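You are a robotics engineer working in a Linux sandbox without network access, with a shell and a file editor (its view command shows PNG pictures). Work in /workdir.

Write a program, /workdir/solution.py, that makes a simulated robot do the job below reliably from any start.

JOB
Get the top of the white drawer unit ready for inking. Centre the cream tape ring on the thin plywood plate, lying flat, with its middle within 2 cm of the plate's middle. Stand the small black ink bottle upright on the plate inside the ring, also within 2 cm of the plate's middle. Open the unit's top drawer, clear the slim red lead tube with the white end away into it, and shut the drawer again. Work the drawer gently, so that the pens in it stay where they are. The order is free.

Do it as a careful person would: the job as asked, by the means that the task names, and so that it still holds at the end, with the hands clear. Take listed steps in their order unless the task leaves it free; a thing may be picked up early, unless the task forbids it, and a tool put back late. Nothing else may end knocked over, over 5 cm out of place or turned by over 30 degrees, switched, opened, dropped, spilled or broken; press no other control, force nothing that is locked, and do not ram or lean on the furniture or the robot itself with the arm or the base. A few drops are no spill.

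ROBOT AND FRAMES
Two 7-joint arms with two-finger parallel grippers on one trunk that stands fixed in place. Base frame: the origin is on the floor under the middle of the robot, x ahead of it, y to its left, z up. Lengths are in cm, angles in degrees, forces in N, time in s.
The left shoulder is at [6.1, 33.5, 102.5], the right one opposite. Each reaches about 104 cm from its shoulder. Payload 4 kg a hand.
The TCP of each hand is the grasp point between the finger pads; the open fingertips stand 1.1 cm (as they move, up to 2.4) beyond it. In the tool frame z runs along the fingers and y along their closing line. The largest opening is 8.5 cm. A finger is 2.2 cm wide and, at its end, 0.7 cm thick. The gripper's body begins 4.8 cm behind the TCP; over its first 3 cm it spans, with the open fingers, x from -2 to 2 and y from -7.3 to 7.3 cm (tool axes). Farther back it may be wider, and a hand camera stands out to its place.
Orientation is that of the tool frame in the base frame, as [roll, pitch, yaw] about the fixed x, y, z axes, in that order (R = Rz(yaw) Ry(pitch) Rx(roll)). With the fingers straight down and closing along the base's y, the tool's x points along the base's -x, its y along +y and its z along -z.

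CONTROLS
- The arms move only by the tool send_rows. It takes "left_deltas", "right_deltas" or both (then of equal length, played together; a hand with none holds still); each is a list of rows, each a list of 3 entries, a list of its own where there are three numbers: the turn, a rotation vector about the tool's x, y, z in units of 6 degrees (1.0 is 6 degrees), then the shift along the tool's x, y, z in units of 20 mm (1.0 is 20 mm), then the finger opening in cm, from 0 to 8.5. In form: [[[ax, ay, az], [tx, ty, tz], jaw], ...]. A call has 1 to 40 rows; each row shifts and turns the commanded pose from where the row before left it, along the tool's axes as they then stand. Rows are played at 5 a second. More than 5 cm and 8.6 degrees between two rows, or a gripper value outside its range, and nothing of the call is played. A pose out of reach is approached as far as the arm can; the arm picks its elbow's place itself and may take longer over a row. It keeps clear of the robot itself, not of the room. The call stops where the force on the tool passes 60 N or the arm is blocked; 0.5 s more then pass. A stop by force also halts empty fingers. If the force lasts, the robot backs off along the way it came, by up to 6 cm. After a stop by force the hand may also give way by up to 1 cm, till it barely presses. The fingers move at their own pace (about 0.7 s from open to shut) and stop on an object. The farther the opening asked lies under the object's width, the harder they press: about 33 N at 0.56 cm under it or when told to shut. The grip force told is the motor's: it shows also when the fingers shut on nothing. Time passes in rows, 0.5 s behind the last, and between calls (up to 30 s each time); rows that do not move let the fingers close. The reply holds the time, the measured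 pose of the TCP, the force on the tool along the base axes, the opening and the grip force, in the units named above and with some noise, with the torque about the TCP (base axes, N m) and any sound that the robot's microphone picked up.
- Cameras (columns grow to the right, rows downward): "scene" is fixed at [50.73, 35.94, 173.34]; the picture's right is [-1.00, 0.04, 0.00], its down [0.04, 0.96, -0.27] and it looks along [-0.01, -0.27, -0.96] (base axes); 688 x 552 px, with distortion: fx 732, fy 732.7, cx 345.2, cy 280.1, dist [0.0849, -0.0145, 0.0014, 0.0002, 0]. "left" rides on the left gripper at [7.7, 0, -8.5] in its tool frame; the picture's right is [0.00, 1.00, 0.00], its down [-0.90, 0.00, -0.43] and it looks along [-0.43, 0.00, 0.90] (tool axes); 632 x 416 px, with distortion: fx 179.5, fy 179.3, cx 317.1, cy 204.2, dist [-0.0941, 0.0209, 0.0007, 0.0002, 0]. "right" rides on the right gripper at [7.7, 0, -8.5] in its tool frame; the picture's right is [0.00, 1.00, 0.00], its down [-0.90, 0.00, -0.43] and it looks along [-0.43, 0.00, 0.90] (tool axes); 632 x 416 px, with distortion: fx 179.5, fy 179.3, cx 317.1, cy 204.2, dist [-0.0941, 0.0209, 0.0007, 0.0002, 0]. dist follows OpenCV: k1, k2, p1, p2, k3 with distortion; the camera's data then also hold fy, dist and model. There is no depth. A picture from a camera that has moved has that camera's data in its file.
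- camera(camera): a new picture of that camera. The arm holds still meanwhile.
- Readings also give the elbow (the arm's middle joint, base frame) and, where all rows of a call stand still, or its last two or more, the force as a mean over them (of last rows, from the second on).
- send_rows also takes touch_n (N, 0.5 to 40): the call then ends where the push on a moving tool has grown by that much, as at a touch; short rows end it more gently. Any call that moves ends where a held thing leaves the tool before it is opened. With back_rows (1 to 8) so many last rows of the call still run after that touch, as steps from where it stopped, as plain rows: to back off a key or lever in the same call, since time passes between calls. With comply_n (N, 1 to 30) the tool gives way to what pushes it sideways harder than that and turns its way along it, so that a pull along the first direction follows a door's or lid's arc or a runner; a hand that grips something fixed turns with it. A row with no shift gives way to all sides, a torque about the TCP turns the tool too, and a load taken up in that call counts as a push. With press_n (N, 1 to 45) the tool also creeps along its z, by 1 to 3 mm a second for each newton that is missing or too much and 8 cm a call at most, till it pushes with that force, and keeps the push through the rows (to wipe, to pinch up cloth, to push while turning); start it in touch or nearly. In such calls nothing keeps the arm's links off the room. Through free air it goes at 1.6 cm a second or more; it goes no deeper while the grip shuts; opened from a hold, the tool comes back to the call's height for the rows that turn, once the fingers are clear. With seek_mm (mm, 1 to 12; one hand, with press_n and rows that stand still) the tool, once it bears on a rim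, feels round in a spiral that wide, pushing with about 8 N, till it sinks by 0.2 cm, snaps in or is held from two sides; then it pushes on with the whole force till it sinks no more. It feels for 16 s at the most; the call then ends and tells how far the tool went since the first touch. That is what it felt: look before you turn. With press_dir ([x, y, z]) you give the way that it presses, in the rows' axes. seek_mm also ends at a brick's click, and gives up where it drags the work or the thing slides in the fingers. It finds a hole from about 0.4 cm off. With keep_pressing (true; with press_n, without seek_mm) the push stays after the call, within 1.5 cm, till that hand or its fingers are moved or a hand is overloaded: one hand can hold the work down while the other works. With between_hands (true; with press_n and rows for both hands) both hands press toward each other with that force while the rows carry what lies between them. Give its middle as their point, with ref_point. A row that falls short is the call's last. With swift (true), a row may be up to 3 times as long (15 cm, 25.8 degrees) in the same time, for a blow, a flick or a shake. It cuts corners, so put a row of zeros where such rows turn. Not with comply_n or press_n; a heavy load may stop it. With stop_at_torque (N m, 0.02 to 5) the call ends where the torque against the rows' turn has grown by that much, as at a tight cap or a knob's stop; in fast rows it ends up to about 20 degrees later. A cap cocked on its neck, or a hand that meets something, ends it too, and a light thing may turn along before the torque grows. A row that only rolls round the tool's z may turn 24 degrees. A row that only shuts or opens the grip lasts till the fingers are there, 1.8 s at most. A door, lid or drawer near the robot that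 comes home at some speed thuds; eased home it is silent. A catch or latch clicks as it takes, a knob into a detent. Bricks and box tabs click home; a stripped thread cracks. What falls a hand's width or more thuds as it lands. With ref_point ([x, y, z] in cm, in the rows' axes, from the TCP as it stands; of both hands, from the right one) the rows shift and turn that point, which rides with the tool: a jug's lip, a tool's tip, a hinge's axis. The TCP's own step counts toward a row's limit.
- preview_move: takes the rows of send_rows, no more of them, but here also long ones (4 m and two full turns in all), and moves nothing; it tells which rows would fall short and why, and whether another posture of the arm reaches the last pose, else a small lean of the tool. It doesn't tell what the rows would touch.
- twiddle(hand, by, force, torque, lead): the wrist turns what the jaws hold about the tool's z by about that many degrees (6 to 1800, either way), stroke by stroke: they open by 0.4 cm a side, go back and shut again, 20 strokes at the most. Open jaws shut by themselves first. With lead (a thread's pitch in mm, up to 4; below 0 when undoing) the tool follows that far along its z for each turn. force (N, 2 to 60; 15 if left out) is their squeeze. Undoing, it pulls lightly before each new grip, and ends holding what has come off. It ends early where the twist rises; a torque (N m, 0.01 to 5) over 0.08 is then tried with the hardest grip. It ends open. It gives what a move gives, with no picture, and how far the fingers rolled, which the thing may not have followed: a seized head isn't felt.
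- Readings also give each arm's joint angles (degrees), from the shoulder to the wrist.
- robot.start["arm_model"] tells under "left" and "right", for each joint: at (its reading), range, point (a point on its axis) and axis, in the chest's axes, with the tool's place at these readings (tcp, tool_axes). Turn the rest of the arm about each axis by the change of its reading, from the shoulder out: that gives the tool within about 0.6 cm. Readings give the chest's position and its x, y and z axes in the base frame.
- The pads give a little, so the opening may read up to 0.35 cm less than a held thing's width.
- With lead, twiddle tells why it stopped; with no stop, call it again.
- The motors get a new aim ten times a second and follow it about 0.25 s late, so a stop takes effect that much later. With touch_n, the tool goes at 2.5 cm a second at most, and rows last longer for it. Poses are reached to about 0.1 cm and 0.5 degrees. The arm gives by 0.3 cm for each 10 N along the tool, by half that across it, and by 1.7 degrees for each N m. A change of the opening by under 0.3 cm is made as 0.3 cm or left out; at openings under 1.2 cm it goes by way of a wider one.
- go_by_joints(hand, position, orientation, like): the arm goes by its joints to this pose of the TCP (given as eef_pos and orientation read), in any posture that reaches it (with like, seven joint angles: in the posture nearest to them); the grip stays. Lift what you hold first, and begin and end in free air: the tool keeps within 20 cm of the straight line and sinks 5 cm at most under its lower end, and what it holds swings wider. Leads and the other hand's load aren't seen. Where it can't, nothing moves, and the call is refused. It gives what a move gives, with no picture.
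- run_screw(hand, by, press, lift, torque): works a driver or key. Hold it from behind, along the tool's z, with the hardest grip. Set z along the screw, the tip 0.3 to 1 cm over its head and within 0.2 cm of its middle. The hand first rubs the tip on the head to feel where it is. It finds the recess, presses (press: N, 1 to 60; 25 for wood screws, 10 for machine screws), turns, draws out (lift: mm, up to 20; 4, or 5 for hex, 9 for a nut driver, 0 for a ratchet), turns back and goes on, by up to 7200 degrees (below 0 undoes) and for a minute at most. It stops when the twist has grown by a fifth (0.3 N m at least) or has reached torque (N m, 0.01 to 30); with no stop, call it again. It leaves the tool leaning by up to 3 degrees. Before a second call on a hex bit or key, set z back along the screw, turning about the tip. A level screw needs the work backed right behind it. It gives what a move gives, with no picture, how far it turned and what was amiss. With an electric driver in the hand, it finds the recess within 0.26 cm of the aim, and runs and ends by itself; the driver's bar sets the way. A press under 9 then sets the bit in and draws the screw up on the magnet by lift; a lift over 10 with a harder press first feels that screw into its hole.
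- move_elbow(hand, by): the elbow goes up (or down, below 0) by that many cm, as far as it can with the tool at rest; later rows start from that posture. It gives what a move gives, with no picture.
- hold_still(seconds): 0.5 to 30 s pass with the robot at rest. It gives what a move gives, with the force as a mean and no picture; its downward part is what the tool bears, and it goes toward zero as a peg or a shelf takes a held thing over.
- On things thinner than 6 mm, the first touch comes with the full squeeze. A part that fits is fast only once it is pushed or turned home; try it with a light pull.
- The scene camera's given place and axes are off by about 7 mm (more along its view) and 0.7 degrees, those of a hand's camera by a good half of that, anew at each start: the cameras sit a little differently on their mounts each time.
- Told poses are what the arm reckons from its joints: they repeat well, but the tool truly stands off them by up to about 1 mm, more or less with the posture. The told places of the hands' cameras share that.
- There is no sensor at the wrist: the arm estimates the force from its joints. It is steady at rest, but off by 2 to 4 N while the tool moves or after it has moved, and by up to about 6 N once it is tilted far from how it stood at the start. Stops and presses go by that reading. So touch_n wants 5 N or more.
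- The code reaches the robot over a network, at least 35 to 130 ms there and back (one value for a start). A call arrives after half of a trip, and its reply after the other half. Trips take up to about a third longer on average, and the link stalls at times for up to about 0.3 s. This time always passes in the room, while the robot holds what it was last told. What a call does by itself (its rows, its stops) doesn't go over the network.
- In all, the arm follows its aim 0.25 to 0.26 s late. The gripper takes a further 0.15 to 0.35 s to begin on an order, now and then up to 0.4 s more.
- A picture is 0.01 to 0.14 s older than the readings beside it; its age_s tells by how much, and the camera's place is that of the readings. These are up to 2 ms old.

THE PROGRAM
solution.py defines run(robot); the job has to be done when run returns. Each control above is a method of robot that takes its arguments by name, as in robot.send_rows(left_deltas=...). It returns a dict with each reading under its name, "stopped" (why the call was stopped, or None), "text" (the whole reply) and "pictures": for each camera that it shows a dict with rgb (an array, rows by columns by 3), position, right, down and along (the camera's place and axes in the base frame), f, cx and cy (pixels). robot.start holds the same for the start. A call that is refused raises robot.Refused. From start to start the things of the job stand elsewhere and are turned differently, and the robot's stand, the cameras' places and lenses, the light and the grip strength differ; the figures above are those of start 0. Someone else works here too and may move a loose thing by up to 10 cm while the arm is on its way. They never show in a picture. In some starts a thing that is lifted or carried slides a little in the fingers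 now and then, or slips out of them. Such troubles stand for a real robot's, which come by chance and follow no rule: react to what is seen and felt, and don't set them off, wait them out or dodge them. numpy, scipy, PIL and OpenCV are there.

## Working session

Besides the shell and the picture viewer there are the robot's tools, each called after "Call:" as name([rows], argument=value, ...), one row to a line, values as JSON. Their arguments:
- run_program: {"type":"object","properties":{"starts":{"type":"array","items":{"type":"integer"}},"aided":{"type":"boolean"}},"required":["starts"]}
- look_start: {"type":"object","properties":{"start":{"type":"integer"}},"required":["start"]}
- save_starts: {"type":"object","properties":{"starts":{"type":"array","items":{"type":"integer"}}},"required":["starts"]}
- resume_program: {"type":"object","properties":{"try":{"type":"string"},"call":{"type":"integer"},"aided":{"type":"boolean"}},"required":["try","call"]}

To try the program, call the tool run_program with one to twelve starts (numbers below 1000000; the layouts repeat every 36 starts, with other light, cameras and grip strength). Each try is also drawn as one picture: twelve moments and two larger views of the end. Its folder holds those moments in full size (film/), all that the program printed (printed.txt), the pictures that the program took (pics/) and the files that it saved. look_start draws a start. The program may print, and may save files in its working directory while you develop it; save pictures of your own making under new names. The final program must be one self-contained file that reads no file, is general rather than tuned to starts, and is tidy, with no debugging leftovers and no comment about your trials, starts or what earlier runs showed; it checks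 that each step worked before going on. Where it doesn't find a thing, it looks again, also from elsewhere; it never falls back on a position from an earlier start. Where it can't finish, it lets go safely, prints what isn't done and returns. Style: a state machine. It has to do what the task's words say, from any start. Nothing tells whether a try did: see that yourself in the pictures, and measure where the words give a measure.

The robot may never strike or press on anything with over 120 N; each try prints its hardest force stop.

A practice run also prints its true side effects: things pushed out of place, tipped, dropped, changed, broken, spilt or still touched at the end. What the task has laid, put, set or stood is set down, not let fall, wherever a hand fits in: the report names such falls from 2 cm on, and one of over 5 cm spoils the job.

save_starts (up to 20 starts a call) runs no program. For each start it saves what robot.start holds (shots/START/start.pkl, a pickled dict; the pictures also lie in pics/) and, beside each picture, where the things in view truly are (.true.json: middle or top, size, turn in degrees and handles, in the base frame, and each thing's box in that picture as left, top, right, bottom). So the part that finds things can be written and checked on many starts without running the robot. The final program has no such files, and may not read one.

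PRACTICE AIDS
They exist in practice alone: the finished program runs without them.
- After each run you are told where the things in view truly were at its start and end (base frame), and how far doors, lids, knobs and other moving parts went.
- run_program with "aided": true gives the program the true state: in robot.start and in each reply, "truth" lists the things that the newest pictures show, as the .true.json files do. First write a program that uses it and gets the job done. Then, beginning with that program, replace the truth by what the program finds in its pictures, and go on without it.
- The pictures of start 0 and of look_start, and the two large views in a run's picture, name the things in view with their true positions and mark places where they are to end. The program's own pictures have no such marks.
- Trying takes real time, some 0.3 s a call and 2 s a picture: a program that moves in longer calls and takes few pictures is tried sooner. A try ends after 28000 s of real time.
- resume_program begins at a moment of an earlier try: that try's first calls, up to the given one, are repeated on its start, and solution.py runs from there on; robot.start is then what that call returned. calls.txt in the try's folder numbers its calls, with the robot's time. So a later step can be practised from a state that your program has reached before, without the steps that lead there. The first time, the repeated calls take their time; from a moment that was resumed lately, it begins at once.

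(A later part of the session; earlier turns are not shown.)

```bash
cd /workdir; sed -n 780,1230p solution.py
```

```text
def placed(local, poses):
    """Points or directions (m x 3) turned by the yaw of each pose (x, y, yaw, base, lean)."""
    cos, sin = direction(poses[:, 2]).T[..., None]
    x, y, z = local.T
    return np.stack([cos * x - sin * y, sin * x + cos * y, z + 0 * cos], axis=-1)


def origins(poses):
    return poses[:, None, [0, 1, 3]]


def circle(count):
    return np.c_[direction(np.arange(count) * 360 / count), np.zeros(count)]


def slab_outline(length, width, height, counts):
    """Makes the outline of a flat box: points and outward normals for each pose."""
    flanks = grid(np.linspace(-0.9, 0.9, counts[0]), (-1, 1), [0])
    ends = grid((-1, 1), np.linspace(-0.7, 0.7, counts[1]), [0])
    local = np.vstack([flanks, ends]) * [length / 2, width / 2, 0]
    outward = np.vstack([flanks * [0, 1, 0], ends * [1, 0, 0]])

    def outline(eye, poses):
        points, normals = origins(poses) + placed(local, poses), placed(outward, poses)
        points[..., 2] += height * (((eye - points) * normals).sum(axis=-1) < 0)
        return points, normals
    return outline


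def handle_outline(eye, poses):
    """Both flanks of the handle's bar and of its two posts."""
    bar = grid([BAR_X], np.linspace(-6.5, 6.5, 8), [0])
    posts = grid(BAR_X + np.array([0.8, 1.3, 1.8, 2.3]), (-BAR_HALF_LENGTH, BAR_HALF_LENGTH), [0])
    points = origins(poses) + np.vstack([bar, posts])
    across = np.cross(points - eye, np.repeat([[0, 1, 0], [1, 0, 0]], 8, axis=0))
    across = np.hstack([across, -across]) / np.tile(norm(across), 2)[..., None]
    return np.hstack([points, points]) + BAR_WIDTH / 2 * across, across


def ring_outline(eye, poses):
    """Both rims of the ring's upper face."""
    local = np.vstack([RING_RADIUS * circle(28), RING_BORE * circle(24)]) + [0, 0, RING_HEIGHT]
    return origins(poses) + local, np.vstack([circle(28), -circle(24)])[None]


def bottle_frames(poses):
    """The bottle's frame for each pose: at its foot, with z along it; it leans toward the yaw."""
    T = np.tile(np.eye(4), (len(poses), 1, 1))
    T[:, :3, :3] = Rotation.from_euler("ZY", poses[:, [2, 4]], degrees=True).as_matrix()
    cos, sin = direction(np.abs(poses[:, 4])).T
    T[:, :2, 3] = poses[:, :2] - BOTTLE_HEIGHT / 2 * T[:, :2, 2]
    T[:, 2, 3] = poses[:, 3] + np.maximum(BOTTLE_RADIUS * sin, CAP_RADIUS * sin - BOTTLE_HEIGHT * cos)
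    return T


def bottle_outline(foot):
    """Makes the outline of the bottle from the height foot up: its rims' hull and its flanks."""
    profile = [(BOTTLE_PROFILE[0][0], foot), *BOTTLE_PROFILE]
    rims = np.vstack([radius * circle(24) + [0, 0, height] for radius, height in profile])
    # Off the label: height, radius, and the least slant of the sight at which it stands free.
    heights = np.array([foot + 0.3, 3.8, 4.0, 4.2, 4.4, 5.8, 6.2, 6.6])
    radii = np.interp(heights, *np.transpose(profile)[::-1])
    slants = np.array([0.25, 0.25, 0.25, 0.25, 0.25, 0.8, 0.68, 0.6])
    sides, heights, radii, slants = (np.hstack(pair)[:, None] for pair in (
        (-np.ones(8), np.ones(8)), (heights,) * 2, (radii,) * 2, (slants,) * 2))

    def outline(eye, poses):
        frames = bottle_frames(poses)
        lines = apply(frames, rims) - eye
        ahead, axis = lines.mean(axis=1, keepdims=True), frames[:, None, :3, 2]
        ahead /= norm(ahead)[..., None]
        across = np.cross(ahead, axis) + 1e-9
        slant = norm(across)[..., None]
        across /= slant
        fan = circle(16)[:, :1] * across + circle(16)[:, 1:2] * np.cross(ahead, across)
        extents = fan @ np.swapaxes(lines / (lines @ np.swapaxes(ahead, 1, 2)), 1, 2)
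        hull = eye + np.take_along_axis(lines, extents.argmax(axis=2)[..., None], axis=1)
        flanks = frames[:, None, :3, 3] + heights * axis + sides * radii * across
        free = slant > slants
        return np.hstack([hull, np.where(free, flanks, hull)]), np.hstack([fan, np.where(free, sides * across, fan)])
    return outline


def ramp(values, low, high):
    return np.clip((values - low) / (high - low), 0, 1)


# Colours are logarithms of red, green and blue, less those of the white top.
def redness(colours):
    return colours[..., 0] - colours[..., 1]


def yellowness(colours):
    return colours[..., 1] - colours[..., 2]


def warmth(colours):
    return colours[..., 0] - colours[..., 2]


def darkness(colours):
    return -colours.max(axis=-1)


def is_tan(colours):
    return ramp(yellowness(colours), 0.04, 0.1) * ramp(redness(colours), 0.45, 0.3)


def is_pale(colours):
    return (ramp(darkness(colours), 1.5, 1.1) * ramp(redness(colours), 0.45, 0.3)
            * ramp(yellowness(colours), -0.12, -0.04))


def is_red(colours):
    return ramp(redness(colours) - np.abs(yellowness(colours)), 0.03, 0.13)


def is_black(colours):
    return ramp(darkness(colours), 0.45, 0.9) * ramp(warmth(colours), 0.5, 0.3)


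def is_brass(colours):
    return ramp(warmth(colours), 0.1, 0.3) * ramp(darkness(colours), 0.3, 0.6)


def tan_step(inner, outer):
    return yellowness(inner - outer) / 0.15


def cream_step(inner, outer):
    return np.maximum((inner - outer)[..., 2] / 0.2, yellowness(inner - outer) / 0.12)


def red_step(inner, outer):
    return redness(inner - outer) / 0.3


def dark_step(inner, outer):
    return darkness(inner - outer) / 1.1


def brass_step(inner, outer):
    return np.maximum((outer - inner).mean(axis=-1), warmth(inner - outer)) / 0.4


# What a thing looks like: the outlines that it may show, its colour, the step that this colour
# makes across them and the score that it needs; a circle (radius, height) on which the colour
# is sure to show, and the grid of places and turns to seek it on.
Model = namedtuple("Model", "outlines colour step least core stride yaws", defaults=[(0, 0), 0, [0]])
MODELS = {
    "plate": Model([slab_outline(PLATE_LENGTH, PLATE_WIDTH, PLATE_HEIGHT, (14, 8))], is_tan, tan_step,
                   0.5, (4.5, PLATE_HEIGHT), 1.0, range(-90, 90, 9)),
    "ring": Model([ring_outline], is_pale, cream_step, 0.55, (3.2, RING_HEIGHT), 0.5),
    "tube": Model([slab_outline(TUBE_RED, TUBE_WIDTH, TUBE_HEIGHT, (12, 3))], is_red, red_step,
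                  0.45, (0.6, TUBE_HEIGHT), 0.5, range(-90, 90, 6)),
    "bottle": Model([bottle_outline(0.1), bottle_outline(LABEL_TOP)], is_black, dark_step, 0.45, (1.2, 4.4), 0.4),
    "handle": Model([handle_outline], is_brass, brass_step, 0.3),
}
TOP = (0, TOP_DEPTH), (-TOP_HALF_WIDTH, TOP_HALF_WIDTH)
ANYWHERE = (-np.inf, np.inf), (-np.inf, np.inf)
TRAVELS = np.arange(-0.5, DRAWER_TRAVEL + 8, 0.05)
LOYALTY = 0.1       # by this much a new place has to beat the known one
SURE = 0.75         # with this score it counts even where the known place is out of sight


def colours_against(view, points, height, bounds):
    """The colours of the points that are seen against the surface of that height and bounds."""
    (low, high), lines = np.transpose(bounds), points - view.eye
    behind = view.eye[:2] + lines[..., :2] * (height - view.eye[2]) / lines[..., 2:]
    return np.where(((behind > low) & (behind < high)).all(axis=-1, keepdims=True), view.colours(points), np.nan)


def match(view, model, poses, spacing, bounds):
    """How well the outline shows at each pose (0 to 1), and which share of it is in view."""
    steps = np.nan
    for outline in model.outlines:
        points, normals = outline(view.eye, poses)
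        inner = view.colours(points - spacing * normals)
        outer = colours_against(view, points + spacing * normals, origins(poses)[..., 2:], bounds)
        steps = np.fmax(steps, np.tanh(1.5 * model.step(inner, outer)) * model.colour(inner))
    share = np.isfinite(steps).mean(axis=1)
    return np.nan_to_num(steps).mean(axis=1) / np.maximum(share, 0.7), share


Sighting = namedtuple("Sighting", "score share pose distance")


def rate(view, model, spot, bounds):
    """The sighting of the model at one pose."""
    distance = norm(origins(spot[None])[0, 0] - view.eye)
    score, share = match(view, model, spot[None], np.clip(1.5 * distance / view.focal[0], 0.2, 0.45), bounds)
    return Sighting(score[0], share[0], spot, distance)


def joint_scores(views, model, poses, spacing, bounds):
    """The poses' mean scores in the views; the finer a view shows them, the more it counts."""
    def scores(part):
        pixels = np.array([norm(origins(part)[0, 0] - view.eye) / view.focal[0] for view in views])
        each = [match(view, model, part, max(spacing, 0.8 * pixel), bounds)[0] for view, pixel in zip(views, pixels)]
        return np.average(each, axis=0, weights=1 / pixels)

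    return np.concatenate([scores(part) for part in np.array_split(poses, len(poses) // 2000 + 1)])


def climb(views, model, spot, strides, bounds, settle):
    """The best pose near the spot, by ever shorter strides; settle puts poses on the ground."""
    steps = grid(*[np.unique([-stride, 0, stride]) for stride in strides])
    for scale in 0.6 * 0.75 ** np.arange(11):
        near = settle(spot + scale * steps)
        spot = near[joint_scores(views, model, near, scale * strides[0], bounds).argmax()]
    return spot


def locate(view, model, bounds, ground, known=None):
    """The best sighting of the model, upright, within the bounds.

    ground(xy) gives the heights that things rest on; known is the pose where it was before.
    """
    def resting(poses):
        return np.c_[poses[:, :3], ground(poses[:, :2]), np.zeros(len(poses))]

    def refined(spot):
        strides = model.stride, model.stride, 0.8 * np.ptp(model.yaws[:2]), 0, 0
        return rate(view, model, climb([view], model, spot, strides, bounds, resting), bounds)

    sightings = [Sighting(0.0, 0.0, np.zeros(5), np.inf)]
    if known is not None:
        again = refined(known)
        sightings.append(again._replace(score=again.score + LOYALTY))
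    spots = grid(*(np.arange(low + 0.5, high, model.stride) for low, high in bounds))
    probes = np.c_[spots, ground(spots) + model.core[1]][:, None] + model.core[0] * circle(8)
    spots = spots[(model.colour(view.colours(probes)) > 0.5).sum(axis=1) >= 2]
    if len(spots):
        poses = resting(np.c_[np.repeat(spots, len(model.yaws), axis=0), np.tile(model.yaws, len(spots))])
        scores = joint_scores([view], model, poses, 0.8 * model.stride, bounds)
        for _ in range(5):
            best = poses[scores.argmax()]
            scores = np.where(norm(poses[:, :2] - best[:2]) < 0.9, -1, scores)
            sightings.append(refined(best))
    return max(sightings, key=lambda sighting: sighting.score)


def fit_bottle(views, known=None):
    """The bottle's score and pose, however it leans. It takes views from different sides."""
    model = MODELS["bottle"]

    def resting(poses):
        return np.c_[poses[:, :3], poses[:, 3].clip(TOP_Z, TOP_Z + PLATE_HEIGHT + RING_HEIGHT), poses[:, 4]]

    def oddness(poses):
        return 0.08 * (ramp(np.abs(poses[:, 4]), 20, 40) + ramp(poses[:, 3] - TOP_Z, 0.5, 1.5))

    points = grid(np.arange(1, TOP_DEPTH, 0.5), np.arange(-17, 17.1, 0.5), TOP_Z + np.arange(1.5, 7.6))
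    balls = points[:, None] + 0.8 * np.vstack([np.eye(3), -np.eye(3)])
    black = sum(np.nan_to_num(is_black(colours_against(view, balls, TOP_Z, TOP))).mean(axis=1) for view in views)
    blot = points[(black > black.max() - 0.1) & (norm(points - points[black.argmax()]) < 6)]
    xs, ys = np.median(blot, axis=0)[:2, None] + np.arange(-3, 3.1, 0.5)
    bases = TOP_Z + 0.2, TOP_Z + 0.2 + RING_HEIGHT
    poses = np.vstack([grid(xs, ys, [0], bases, [0]),
                       grid(xs[::2], ys[::2], range(0, 360, 24), bases, (55, 72, 90, 108))])
    scores = joint_scores(views, model, poses, 0.6, TOP) - oddness(poses)
    ends = apply(bottle_frames(poses), grid([0], [0], (0, BOTTLE_HEIGHT)))
    seeds = [] if known is None else [known]
    for _ in range(8):
        seeds.append(poses[scores.argmax()])
        scores = np.where(norm(ends - ends[scores.argmax()]).max(axis=1) < 1.8, -1, scores)
    fits = np.array([climb(views, model, seed, (0.6, 0.6, 12, 0.6, 12), TOP, resting) for seed in seeds])
    scores = joint_scores(views, model, fits, 0.2, TOP)
    best = np.argmax(scores - oddness(fits))
    return scores[best], fits[best]


class Scene:
    """What is known of the drawer and the things; each picture brings it up to date."""

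    NAMES = ("plate", "ring", "bottle", "tube")

    def __init__(self):
        self.things = {}        # those on the top
        self.travel = None      # how far the drawer stands out
        self.votes = 0 * TRAVELS    # what speaks for each travel, from all pictures so far
        self.lane = None        # the free part of the drawer's floor, from right to left
        self.stowed = False     # the tube was seen in the drawer
        self.views = []         # the latest pictures of the top

    def thing(self, name):
        if name not in self.things:
            raise Setback(f"the {name} is not seen where it was")
        return self.things[name]

    def ground(self, xy):
        if "plate" not in self.things:
            return np.full(len(xy), TOP_Z)
        plate = self.things["plate"]
        local = (xy - plate.xy) @ direction([plate.yaw, plate.yaw + 90]).T
        return TOP_Z + PLATE_HEIGHT * (np.abs(local) < (PLATE_LENGTH / 2, PLATE_WIDTH / 2)).all(axis=1)

    def update(self, view):
        """Take in a picture; gives the names of what it shows."""
        seen = set()
        if view.eye[2] > TOP_Z + 8:
            self.views = self.views[-2:] + [view]
            seen = {name for name in self.NAMES if self.track(view, name)}
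        if self.track_handle(view):
            seen.add("handle")
        if "tube" in self.things:
            self.stowed = False
        elif self.tube_in_drawer(view):
            self.stowed = True
            seen.add("tube")
        return seen

    def sight(self, view, name):
        """The best sighting of a thing that stands or lies properly on the top."""
        old = self.things.get(name)
        ground = (lambda xy: np.full(len(xy), TOP_Z)) if name == "plate" else self.ground
        return locate(view, MODELS[name], TOP, ground, old.pose if old else None)

    def is_gone(self, view, name):
        """Whether the thing's known place is in view and empty."""
        there = rate(view, MODELS[name], self.things[name].pose, TOP)
        return there.share > 0.75 and there.score < 0.15 and there.distance < 60

    def track(self, view, name):
        """Seek a thing on the top, and keep the better of the old and the new measurement."""
        old = self.things.get(name)
        if old and old.askew:
            return self.gauge_bottle()
        sighting = self.sight(view, name)
        if sighting.score < MODELS[name].least:
            if old and self.is_gone(view, name):
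                del self.things[name]
            return False
        new = Thing(*sighting.pose, doubt=0.012 * sighting.distance / min(sighting.score, 0.9))
        if old and name == "tube":
            new = new._replace(yaw=old.yaw + (new.yaw - old.yaw + 90) % 180 - 90)
        shift = norm(new.xy - old.xy) if old else np.inf
        if old and shift > 2 * max(new.doubt, old.doubt) and sighting.score < SURE and not self.is_gone(view, name):
            return False
        if shift > 1.5 * new.doubt or new.doubt < old.doubt:
            self.things[name] = new
        return True

    def gauge_bottle(self):
        """Fit the bottle to the latest pictures together: one alone cannot tell whether it is askew."""
        if len(self.views) < 2:
            return False
        old = self.things.get("bottle")
        score, (x, y, yaw, base, lean) = fit_bottle(self.views, old.pose if old else None)
        if score < MODELS["bottle"].least:
            return False
        new = Thing(x, y, yaw + 180 * (lean < 0), base, abs(lean) if abs(lean) > 30 else 0, doubt=1.0)
        if new.askew:
            self.things["bottle"] = new
        elif not old or old.askew or norm(new.xy - old.xy) > 2:
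            self.things["bottle"] = new._replace(base=self.ground(new.xy[None])[0])
        return True

    def track_handle(self, view):
        """Seek the top drawer's handle; a lower one may mimic it, but not alike from all sides."""
        if view.eye[0] > 2 - (self.travel or 0):
            return False
        spacings = np.maximum(0.2, 1.2 * norm(view.eye - grid(BAR_X - TRAVELS, [0], [BAR_Z])) / view.focal[0])
        poses = grid(-TRAVELS, [0], [0], [BAR_Z], [0])
        scores = match(view, MODELS["handle"], poses, spacings[:, None, None], ANYWHERE)[0]
        self.votes = self.votes + scores * (TRAVELS < 3 - view.eye[0])
        best = self.votes.argmax()
        if scores[best] < MODELS["handle"].least:
            return False
        self.travel = max(TRAVELS[best], 0.0)
        return True

    def reckon(self, travel):
        """Take the drawer's travel from the hand that has moved it."""
        self.travel = travel
        self.votes = np.maximum(1 - np.abs(TRAVELS - travel) / 1.5, 0)

    def tube_in_drawer(self, view):
        """Seek the tube where the floor was free; a red pencil elsewhere looks much like it."""
        if self.lane is None or self.travel < TUBE_RED or view.eye[0] > 0 or view.eye[2] < TOP_Z + 5:
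            return False
        floor = (FRONT_THICKNESS - self.travel, 3.0), self.lane
        return locate(view, MODELS["tube"], floor, lambda xy: np.full(len(xy), FLOOR_Z)).score > MODELS["tube"].least

    def free_spots(self, view):
        """Places for the tube on the drawer's floor, lengthwise, each with a cost for clutter."""
        front = FRONT_THICKNESS - self.travel
        spots = grid(front + np.array([10, 8.5, 11.5]), (-6.5, -5, -2.5, 0, 2.5, 5, 6.5))
        floor = grid(np.arange(front + 1, 0, 0.25), np.arange(-12.5, 12.6, 0.25), [FLOOR_Z + 0.4])
        colours = view.colours(floor)
        clutter = (np.ptp(colours, axis=1) > 0.45) | (darkness(colours) > 1.5)
        costs = np.exp(-np.abs(spots[:, 1:] - floor[:, 1]) / 2.5) @ clutter / 15 + np.abs(spots[:, 0] - front - 10) / 10
        self.lane = np.clip(spots[costs.argmin(), 1] + np.array([-7, 7]), -FLOOR_HALF_WIDTH, FLOOR_HALF_WIDTH)
        return [(costs[i] - costs.min(), spots[i]) for i in np.argsort(costs)[:5] if costs[i] < costs.min() + 3]


# ------------------------------------------------------------------------------- strokes

def pinch(xy, lowest, heading, tilt, width):
    """The pose that has the upright line through xy well within the pads' faces.

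    The fingertips, shut to the width, reach down to the lowest height.
    """
    sin, cos, tip = np.sin(np.radians(tilt)), np.cos(np.radians(tilt)), fingertip(width)
    ahead = tip * sin + np.sign(tilt) * (PAD_HALF_WIDTH * (cos - 1) - 0.4 * abs(sin))
    height = lowest + tip * cos + PAD_HALF_WIDTH * abs(sin)
    return tool_pose([*(xy - ahead * direction(heading)), height], heading, tilt)


def load_spheres(grip, centres, radius):
    """Spheres of a held thing in the tool's frame."""
    return np.c_[apply(np.linalg.inv(grip), centres), np.full(len(centres), radius)]


def thing_solid(name, thing):
    """What the hand has to keep clear of."""
    half_sizes, rounding, height = {
        "plate": ((PLATE_LENGTH / 2, PLATE_WIDTH / 2), 0.2, PLATE_HEIGHT),
        "ring": ((0, 0), RING_RADIUS + 0.3, RING_HEIGHT),
        "bottle": ((BOTTLE_HEIGHT / 2 * direction(thing.lean)[1], 0), BOTTLE_RADIUS + 0.6, BOTTLE_HEIGHT + 0.4),
        "tube": ((TUBE_LENGTH / 2, TUBE_WIDTH / 2), 0.3, TUBE_HEIGHT),
    }[name]
    return solid(thing.xy, thing.yaw, half_sizes, (thing.base, thing.base + height), rounding)


# --------------------------------------------------------------------------- state machine

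class State(Enum):
    FIND_UNIT = auto()
    SURVEY = auto()
    CHOOSE = auto()
    OPEN_DRAWER = auto()
    STOW_TUBE = auto()
    SHUT_DRAWER = auto()
    CENTRE_RING = auto()
    STAND_BOTTLE = auto()
    RECOVER = auto()
    FINISH = auto()
    END = auto()


# Viewpoints: the point aimed at, the distance, the headings that will do, and the tilt.
FRONT_VIEW = (24, 0, TOP_Z), 45, (0,), 55
PLAN_VIEW = (18, 0, TOP_Z), 30, (90, -90), 18
DRAWER_VIEW = (-5, 0, FLOOR_Z), 38, (0,), 33
SEARCH_VIEWS = [((12, -12, TOP_Z), 25, (0, 90), 18), ((12, 12, TOP_Z), 25, (0, -90), 18),
                ((34, 0, TOP_Z), 26, (0,), 33), DRAWER_VIEW]
WIDTHS = {"ring": 2 * RING_RADIUS, "bottle": 2 * BOTTLE_RADIUS, "tube": TUBE_WIDTH, "handle": BAR_WIDTH}
```

```bash
cd /workdir; sed -n 1230,1700p solution.py
```

```text
class Job:
    """Each state is the method of its name, which gives the next state."""

    TRIES, SETBACKS = 6, 16

    def __init__(self, robot):
        self.robot = robot
        self.body = Body(robot)
        self.scene = Scene()
        self.calibration = None
        self.view = None            # the latest picture
        self.whites = {}            # the top's colour in each camera
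        self.eyes = {}              # each camera's place on its hand
        self.side = "right"         # the arm that worked last
        self.held = None            # what that arm has gripped
        self.way_back = []          # poses that take the held thing back to where it was
        self.tries = Counter()
        self.failures = 0           # attempts in vain since a step last worked
        self.checked = False        # nothing was touched since the last survey

    def run(self):
        state = State.FIND_UNIT
        while state is not State.END:
            try:
                state = getattr(self, state.name.lower())()
            except Setback as setback:
                print(f"{state.name}: {setback}")
                self.tries[State.RECOVER] += 1
                self.failures += 1
                hopeful = self.calibration and self.tries[State.RECOVER] < self.SETBACKS
                state = State.RECOVER if hopeful else State.FINISH

    # ---- what is known

    def solids(self, without=None, travel=None):
        travel = (self.scene.travel or 0.0) if travel is None else travel
        return (furniture(self.body.base) + drawer_solids(travel)
                + [thing_solid(name, thing) for name, thing in self.scene.things.items() if name != without])

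    def free_solids(self):
        """All that a hand on its way has to pass, the handle included."""
        front = -(self.scene.travel or 0.0)
        return self.solids() + [box((front + BAR_X, front), (-BAR_HALF_LENGTH, BAR_HALF_LENGTH),
                                    (BAR_Z - 0.5, BAR_Z + 0.5), rounding=0.5)]

    def apart(self, one, another):
        things = self.scene.things
        return norm(things[one].xy - things[another].xy) if one in things and another in things else np.inf

    def bottle_in_ring(self):
        return (self.apart("bottle", "ring") < RING_BORE - BOTTLE_RADIUS + 0.6
                and not self.scene.things["bottle"].askew)

    def ring_done(self):
        return self.apart("ring", "plate") < (1.6 if self.bottle_in_ring() else 0.9)

    def bottle_done(self):
        return self.bottle_in_ring() and self.apart("bottle", "plate") < 1.6

    def drawer_shut(self):
        return self.scene.travel is not None and self.scene.travel < 0.45

    # ---- looking

    def picture(self, camera):
        return View(camera, self.robot.camera(camera=camera)["pictures"][camera], self.body)

    def look(self):
        """Take a picture with the hand that works; gives the names of what it shows."""
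        view = self.view = self.picture(self.side)
        self.calibration.place(view)
        if view.eye[2] > TOP_Z + 8 and view.open_hand and self.calibration.count(self.side) < 7:
            self.calibration.learn([view])
            self.body.set_base(self.calibration.base(self.calibration.values))
        self.balance(view)
        return self.scene.update(view)

    def balance(self, view):
        if view.balance():
            self.whites[view.camera] = view.top_colour
        view.top_colour = self.whites.get(view.camera, np.full(3, np.nanpercentile(view.white, 92)))

    def view_from(self, aim, distance, headings, tilt):
        """Bring a hand's camera as near to the viewpoint as can be, and look."""
        solids = self.free_solids()

        def make_legs(arm, heading, lean):
            T = tool_pose((0, 0, 0), heading, lean)
            T[:3, 3] = aim - apply(T, [self.eyes[arm.side] + [0, 0, distance]])[0]
            return [Leg(T, FULL_GAP, solids)]

        choices = [(abs(turn) / 20 + abs(lean - tilt) / 12, (heading + turn, lean))
                   for heading in headings for turn in range(-90, 91, 15) for lean in (5, 18, 33, 45, 55)]
        self.go_to_start(self.plan(choices, make_legs))
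        return self.look()

    # ---- moving

    def plan(self, choices, make_legs):
        """The best way for one of the arms; after failures in a row, chance has a say in it."""
        body, spread = self.body, np.clip(self.failures - 1, 0, 3)
        choices = [(cost + spread * body.rng.random(), choice) for cost, choice in choices]
        penalties = {side: (side != self.side) + spread * body.rng.random() for side in SIDES}
        plan = best_plan(body.arms, {side: body.joints(side) for side in SIDES}, penalties, choices, make_legs)
        if plan is None:
            raise Setback("no arm has a clear way to do it")
        return plan

    def go_to_start(self, plan):
        self.body.travel(plan.arm.side, plan.postures, self.free_solids())
        self.side = plan.arm.side
        self.body.grip(self.side, FULL_GAP)

    def move(self, target, **options):
        stopped = self.body.move(self.side, target, **options)
        if stopped:
            raise Setback(f"the {self.side} hand was stopped: {stopped}")

    def feel(self, target, pace, force):
        """Go toward the pose till something bears; gives the distance that is left."""
        left = norm(target[:3, 3] - self.body.tcp(self.side)[:3, 3])
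        for _ in range(4):
            stopped = self.body.move(self.side, target, pace=pace, ease=False, touch_n=force)
            before, left = left, norm(target[:3, 3] - self.body.tcp(self.side)[:3, 3])
            if not stopped or "left the tool" in stopped or left < 0.45 or before - left < 0.25:
                break
        return left

    def suits(self, legs, reach):
        """Whether the legs begin within reach of the hand and can be followed from there."""
        body = self.body
        legs = [legs[0]._replace(pose=body.tcp(self.side))] + legs
        shift, turn = offset(legs[0].pose, legs[1].pose)
        return (norm(shift) < reach and norm(turn) < 10 and hand_fits(legs, give=0.1)
                and follow(body.arms[self.side], (body.joints(self.side)[None], np.zeros(1)), legs, give=0.8))

    def approach(self, name, choices, make_legs):
        """Come up behind the grip, looking on the way, till the legs suit what is seen."""
        for _ in range(5):
            plan = self.plan(choices, make_legs)
            self.go_to_start(plan)
            if name not in self.look():
                raise Setback(f"the {name} is not seen from close by")
            hover, grip, *rest = make_legs(plan.arm, *plan.choice)
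            if self.suits([hover, grip, *rest], reach=2.0):
                self.body.grip(self.side, grip.gap)
                self.move(backed(grip.pose, NEAR))
                if name != "handle":
                    self.look()
                _, grip, *rest = make_legs(plan.arm, *plan.choice)
                if self.suits([grip._replace(pose=backed(grip.pose, NEAR)), grip, *rest], reach=1.0):
                    return [grip, *rest]
                self.move(hover.pose)
            self.failures += 1
        raise Setback(f"the hand does not get in place for the {name}")

    def holds(self):
        body = self.body
        return (self.held is not None and body.reading[self.side + "_finger_force"] > 2
                and 0.4 < body.gap(self.side) < WIDTHS[self.held] + 0.5)

    def check_hold(self):
        if not self.holds():
            raise Setback(f"the {self.held} is not in the fingers")

    def take(self, name, grip):
        """Bring the open fingers round the thing and shut them on it."""
        self.checked = False
        self.move(backed(grip, NEAR - 0.5))
        if self.feel(grip, pace=0.5, force=9) > 0.5:
            raise Setback(f"the fingers met something on the way to the {name}")
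        self.body.grip(self.side, WIDTHS[name] - 1.0)
        self.held, self.way_back = name, [grip]
        self.scene.things.pop(name, None)
        self.check_hold()

    def set_down(self, drop):
        """Lower the held thing till it bears; gives whether that was at the height expected."""
        if self.body.tcp(self.side)[2, 3] > drop[2, 3] + 4:
            self.move(raised(drop, 3))
        return self.feel(raised(drop, -0.35), pace=0.25, force=6) < 1.6

    def release(self, away):
        self.body.grip(self.side, away.gap)
        self.held, self.failures = None, 0
        self.move(away.pose, pace=1.5)
        self.look()

    def transfer(self, name, choices, make_legs, onto=None):
        """Take the thing, carry it, see that its place is still there, set it down and draw back."""
        grip, *carry, drop, away = self.approach(name, choices, make_legs)
        self.take(name, grip.pose)
        for leg in carry:
            self.move(leg.pose, pace=1.5)
            self.way_back.insert(0, leg.pose)
            self.check_hold()
        if onto and self.has_moved(onto):
            raise Setback(f"the {onto} has been moved")
        if not self.set_down(drop.pose):
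            raise Setback(f"the {name} does not come down")
        self.release(away)

    def has_moved(self, name):
        """Whether the thing clearly shows elsewhere, past what the hand holds."""
        view = self.picture(self.side)
        self.calibration.place(view)
        self.balance(view)
        sighting = self.scene.sight(view, name)
        return sighting.score > 0.7 and norm(sighting.pose[:2] - self.scene.thing(name).xy) > 1.2

    # ---- strokes

    def round_stroke(self, name, goal, gaps, lowest, lift):
        """Choices and legs that take the ring or the upright bottle to the goal."""
        width = WIDTHS[name]

        def make_legs(arm, swing, tilt, high, gap):
            thing, (goal_xy, goal_z), solids = self.scene.thing(name), goal(), self.solids(without=name)
            if thing.lean:
                raise Setback("the bottle has fallen over")
            grip, drop = (pinch(xy, base + lowest, bearing(xy - arm.shoulder[:2]) + swing, tilt, width)
                          for xy, base in ((thing.xy, thing.base), (goal_xy, goal_z)))
            load = load_spheres(grip, [*thing.xy, thing.base] + (width / 2 - 0.3) * circle(12), 0.6)
            level = TOP_Z + (BOTTLE_HEIGHT + 1.5 if high else lift)
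            return [Leg(backed(grip, HOVER), FULL_GAP, solids), Leg(grip, gap, solids),
                    Leg(raised(grip, level - thing.base), width, solids),
                    Leg(raised(drop, level - goal_z), width, solids, load),
                    Leg(drop, width, solids), Leg(backed(drop, HOVER), gap, solids)]

        choices = [(0.03 * tilt + abs(swing) / 90 + 1.5 * high + 2 * (max(gaps) - gap), (swing, tilt, high, gap))
                   for tilt in (0, 12, 24, 34, 42, 48, 53, 57, 61) for high in (False, True) for gap in gaps
                   for swing in (0, 15, -15, 30, -30, 50, -50, 75, -75, 105, -105, 140, -140, 180)]
        return choices, make_legs

    def righting_stroke(self, goal):
        """Choices and legs that stand the fallen bottle at the goal, or else lay it down handier."""
        width = WIDTHS["bottle"]

        def make_legs(arm, swing, tilt, lowest, laid):
            bottle, solids = self.scene.thing("bottle"), self.solids(without="bottle")
            if not bottle.lean:
                raise Setback("the bottle stands after all")
            goal_xy, goal_z = self.parking_place() if laid else goal()
            heading = bearing(goal_xy - arm.shoulder[:2]) + swing + 180 * laid
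            hold = pinch(np.array([-0.35, 0]), lowest, 0 if tilt > 0 else 180, tilt, width)
            grip, drop = bottle_frames(np.array([bottle.pose, [*goal_xy, heading, goal_z, 90 * laid]])) @ hold
            load = load_spheres(hold, grid([0], [0], (1, 3.5, 6)), 2.0)
            return [Leg(backed(grip, HOVER), FULL_GAP, solids), Leg(grip, 5.5, solids),
                    Leg(raised(grip, 4.5), width, solids), Leg(raised(drop, 3.5), width, solids, load),
                    Leg(drop, width, solids), Leg(backed(drop, HOVER), 6.0, solids)]

        tilts = {False: (48, 55, 61, -28, -35, -42), True: (40, 60, 80, 100, 120, 135, 148, -70, -90, -110, -130)}
        choices = [(abs(swing) / 60 + abs(tilt - 55) / 60 + lowest - 2.2 + laid * (6 + abs(swing) / 20),
                    (swing, tilt, lowest, laid))
                   for laid in tilts for tilt in tilts[laid] for swing in range(-150, 181, 30) for lowest in (2.2, 3.0)]
        return choices, make_legs

    def tube_stroke(self, spots):
        """Choices and legs that lay the tube in the drawer; it stays over the top or the drawer."""
        def make_legs(arm, flip, tilt, shift, skew, spot, turned, high):
            tube, solids = self.scene.thing("tube"), self.solids(without="tube")
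            along = tube.yaw + flip
            grip = pinch(tube.xy + shift * direction(along), tube.base + 0.15, along + skew, tilt, TUBE_WIDTH)
            drop = pinch(spot + shift * direction(turned), FLOOR_Z + 0.15, turned, tilt, TUBE_WIDTH)
            line = tube.xy + np.outer(np.linspace(-6, 6, 7), direction(along + skew))
            load = load_spheres(grip, np.c_[line, np.full(len(line), tube.base + 0.7)], 1.3)
            level = TOP_Z + (BOTTLE_HEIGHT + 1.5 if high else 1.8)
            over = raised(drop, level - FLOOR_Z)
            edge = pose((min(grip[0, 3], 7) - over[0, 3], 0, 0)) @ over
            return [Leg(backed(grip, HOVER), FULL_GAP, solids), Leg(grip, 4.5 + abs(skew) / 15, solids),
                    Leg(raised(grip, level - tube.base), TUBE_WIDTH, solids),
                    Leg(edge, TUBE_WIDTH, solids, load), Leg(over, TUBE_WIDTH, solids, load),
                    Leg(drop, TUBE_WIDTH, solids), Leg(raised(drop, 14), 3.2, solids)]

        choices = [(abs(tilt) / 25 + abs(shift) / 2 + abs(skew) / 8 + cost + 1.5 * high,
                    (flip, tilt, shift, skew, spot, turned, high))
                   for flip, tilt, shift, skew, (cost, spot), turned, high in itertools.product(
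                       (0, 180), (0, 12, 22, 32, 42, -12, -22), (0, -2, 2), (0, 20, -20, 38, -38),
                       spots, (0, 180), (False, True))]
        return choices, make_legs

    def take_handle(self, goal):
        """Grip the handle so that the drawer can go to the goal; gives the way out from there."""
        def make_legs(arm, tilt, roll, swing):
            start, end = (tool_pose((BAR_X - travel, 0, BAR_Z), 0, tilt) @ pose(z=roll, y=swing)
                          @ pose((0, 0, 1.2 - fingertip(BAR_WIDTH))) for travel in (self.scene.travel, goal))
            before, after = self.solids(), self.solids(travel=goal)
            return [Leg(backed(start, 6), FULL_GAP, before), Leg(start, 2.8, before),
                    Leg(end, BAR_WIDTH, self.solids(travel=0)), Leg(backed(end, 5), 2.8, after)]

        choices = [(abs(tilt - 62) / 20 + abs(swing) / 30, (tilt, roll, swing))
                   for tilt in (36, 46, 54, 62, 72) for roll in (90, -90) for swing in (0, 15, -15, 30, -30, 42, -42)]
        grip, _, away = self.approach("handle", choices, make_legs)
        self.take("handle", grip.pose)
        return away

    def glide(self, travel):
        """Slide the gripped drawer smoothly, so that nothing in it shifts; it ends at a jam."""
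        before = self.body.tcp(self.side)
        try:
            self.move(pose((self.scene.travel - travel, 0, 0)) @ before, pace=0.82, touch_n=16)
        finally:
            self.scene.reckon(self.scene.travel + before[0, 3] - self.body.tcp(self.side)[0, 3])
        self.check_hold()

    def parking_place(self):
        """A clear place on the top for a bottle that is in the ring's way."""
        spots = grid((8, 14, 20), (-11, 0, 11))
        others = [thing.xy for name, thing in self.scene.things.items() if name != "bottle"]
        return max(spots, key=lambda spot: min((norm(spot - xy) for xy in others), default=0)), TOP_Z

    # ---- states

    def find_unit(self):
        body = self.body
        views = [View(camera, picture, body) for camera, picture in self.robot.start["pictures"].items()]
        self.eyes = {view.camera: view.on_tool[:3, 3] for view in views if view.camera in SIDES}
        for turn in (35, -70, None):
            score, unit = search_top(views)
            if score > 200:
                self.calibration = Calibration(unit)
                self.calibration.learn(views)
                body.set_base(self.calibration.base(self.calibration.values))
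                for view in views:
                    self.balance(view)
                    if view.camera == "scene":
                        self.scene.update(view)
                return State.SURVEY
            if turn:
                for side in SIDES:
                    body.move(side, raised(body.tcp(side), 5) @ pose(z=turn))
                views = [self.picture(camera) for camera in Calibration.CAMERAS]
        print("The drawer unit was not found.")
        return State.FINISH

    def survey(self):
        """Look at everything from two sides, and from more while something has not shown."""
        scene = self.scene
        scene.views = []
        unseen = set(Scene.NAMES) - ({"tube"} if scene.stowed else set())
        # Once work has begun, a survey ends in front of the unit, with the hand clear of the top.
        usual = [PLAN_VIEW, FRONT_VIEW] if self.tries else [FRONT_VIEW, PLAN_VIEW]
        if (scene.travel or 0) > 6:
            usual.append(DRAWER_VIEW)
        else:
            unseen.add("handle")
        for number, viewpoint in enumerate(usual + SEARCH_VIEWS, start=1):
            try:
                unseen -= self.view_from(*viewpoint)
            except Setback as setback:
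                print(f"A viewpoint is left out: {setback}")
            if number >= len(usual) and scene.gauge_bottle():
                unseen.discard("bottle")
            if number >= len(usual) and not unseen:
                break
        self.checked = True
        return State.CHOOSE

    def choose(self):
        scene, steps = self.scene, []
        known = set(scene.things) | ({"tube"} if scene.stowed else set())
        if len(known) < len(Scene.NAMES) and not self.checked:
            return State.SURVEY
        if scene.travel is not None:
            if "tube" in scene.things and self.tries[State.STOW_TUBE] < self.TRIES:
                steps.append(State.STOW_TUBE if scene.travel > DRAWER_TRAVEL - 1.5 else State.OPEN_DRAWER)
            elif not self.drawer_shut():
                steps.append(State.SHUT_DRAWER)
        if {"plate", "ring"} <= known and not self.ring_done():
            in_the_way = min(self.apart("bottle", "ring"), self.apart("bottle", "plate")) < 7
            steps.append(State.STAND_BOTTLE if in_the_way else State.CENTRE_RING)
        elif {"plate", "ring", "bottle"} <= known and not self.bottle_done():
            steps.append(State.STAND_BOTTLE)
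        steps = [step for step in steps if self.tries[step] < self.TRIES]
        if not steps:
            return State.FINISH if self.checked else State.SURVEY
        step = min(steps, key=lambda step: self.tries[step] // 2)
        self.tries[step] += 1
        return step

    def open_drawer(self):
        away = self.take_handle(DRAWER_TRAVEL)
        self.glide(DRAWER_TRAVEL)
        self.release(away)
        return State.CHOOSE

    def shut_drawer(self):
        away = self.take_handle(0.0)
        if self.scene.travel > 1.5:
            self.glide(1.2)
        left = self.feel(pose((self.scene.travel + 2.0, 0, 0)) @ self.body.tcp(self.side), pace=0.08, force=8)
        self.check_hold()
        self.scene.reckon(0.0 if 0.45 < left < 2.9 else abs(left - 2.0))
        if not self.drawer_shut():
            raise Setback("the drawer does not come home where it should")
        self.release(away)
        return State.CHOOSE

    def stow_tube(self):
        self.view_from(*DRAWER_VIEW)
        self.transfer("tube", *self.tube_stroke(self.scene.free_spots(self.view)))
        return State.CHOOSE

    def centre_ring(self):
        def goal():
            return self.scene.thing("plate").xy, TOP_Z + PLATE_HEIGHT

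        self.transfer("ring", *self.round_stroke("ring", goal, [FULL_GAP], lowest=0.45, lift=1.7), onto="plate")
        return State.CHOOSE

    def stand_bottle(self):
        def in_ring():
            return self.scene.thing("ring").xy, TOP_Z + PLATE_HEIGHT

        goal, onto = (in_ring, "ring") if self.ring_done() else (self.parking_place, None)
        if self.scene.thing("bottle").lean:
            stroke = self.righting_stroke(goal)
        else:
            stroke = self.round_stroke("bottle", goal, [7.0, 4.6], lowest=RING_HEIGHT + 0.45, lift=3.5)
        self.transfer("bottle", *stroke, onto=onto)
        return State.CHOOSE

    def let_go(self):
        """Put back what is still held, open the fingers and draw the hand out."""
        body, side = self.body, self.side
        if self.holds() and self.held != "handle":
            *carry, grip = self.way_back
            for target in carry:
                body.move(side, target, pace=1.5, touch_n=12)
                self.way_back.pop(0)
            self.set_down(grip)
        if self.held:
            body.grip(side, WIDTHS[self.held] + 1.9)
        self.held = None
        here = body.tcp(side)
        if here[2, 3] < TOP_Z + 10:
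            in_drawer = here[2, 3] < TOP_Z and here[0, 3] > FRONT_THICKNESS - (self.scene.travel or 0)
            away = raised(here, TOP_Z + 5 - here[2, 3]) if in_drawer else backed(here, 7)
            body.move(side, away, pace=1.0, touch_n=15)

    def recover(self):
        self.checked = False
        self.let_go()
        self.look()
        return State.SURVEY

    def finish(self):
        if self.calibration:
            try:
                self.let_go()
                for side in SIDES:
                    if self.body.tcp(side)[2, 3] < TOP_Z + 12:
                        self.body.park(side, self.free_solids(), *self.body.spheres(other(side)))
            except Setback as setback:
                print(f"A hand stays where it is: {setback}")
        checks = [(self.apart("ring", "plate") < 2, "the tape ring is not centred on the plate"),
                  (self.bottle_in_ring(), "the ink bottle does not stand in the ring"),
                  (self.apart("bottle", "plate") < 2, "the ink bottle is not at the plate's middle"),
                  (self.scene.stowed, "the lead tube was not seen in the drawer"),
                  (self.drawer_shut(), "the drawer is not shut")]
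        missing = [words for passed, words in checks if not passed]
        print("Not done: " + "; ".join(missing) + "." if missing else "The job is done.")
        return State.END


def run(robot):
    Job(robot).run()
```

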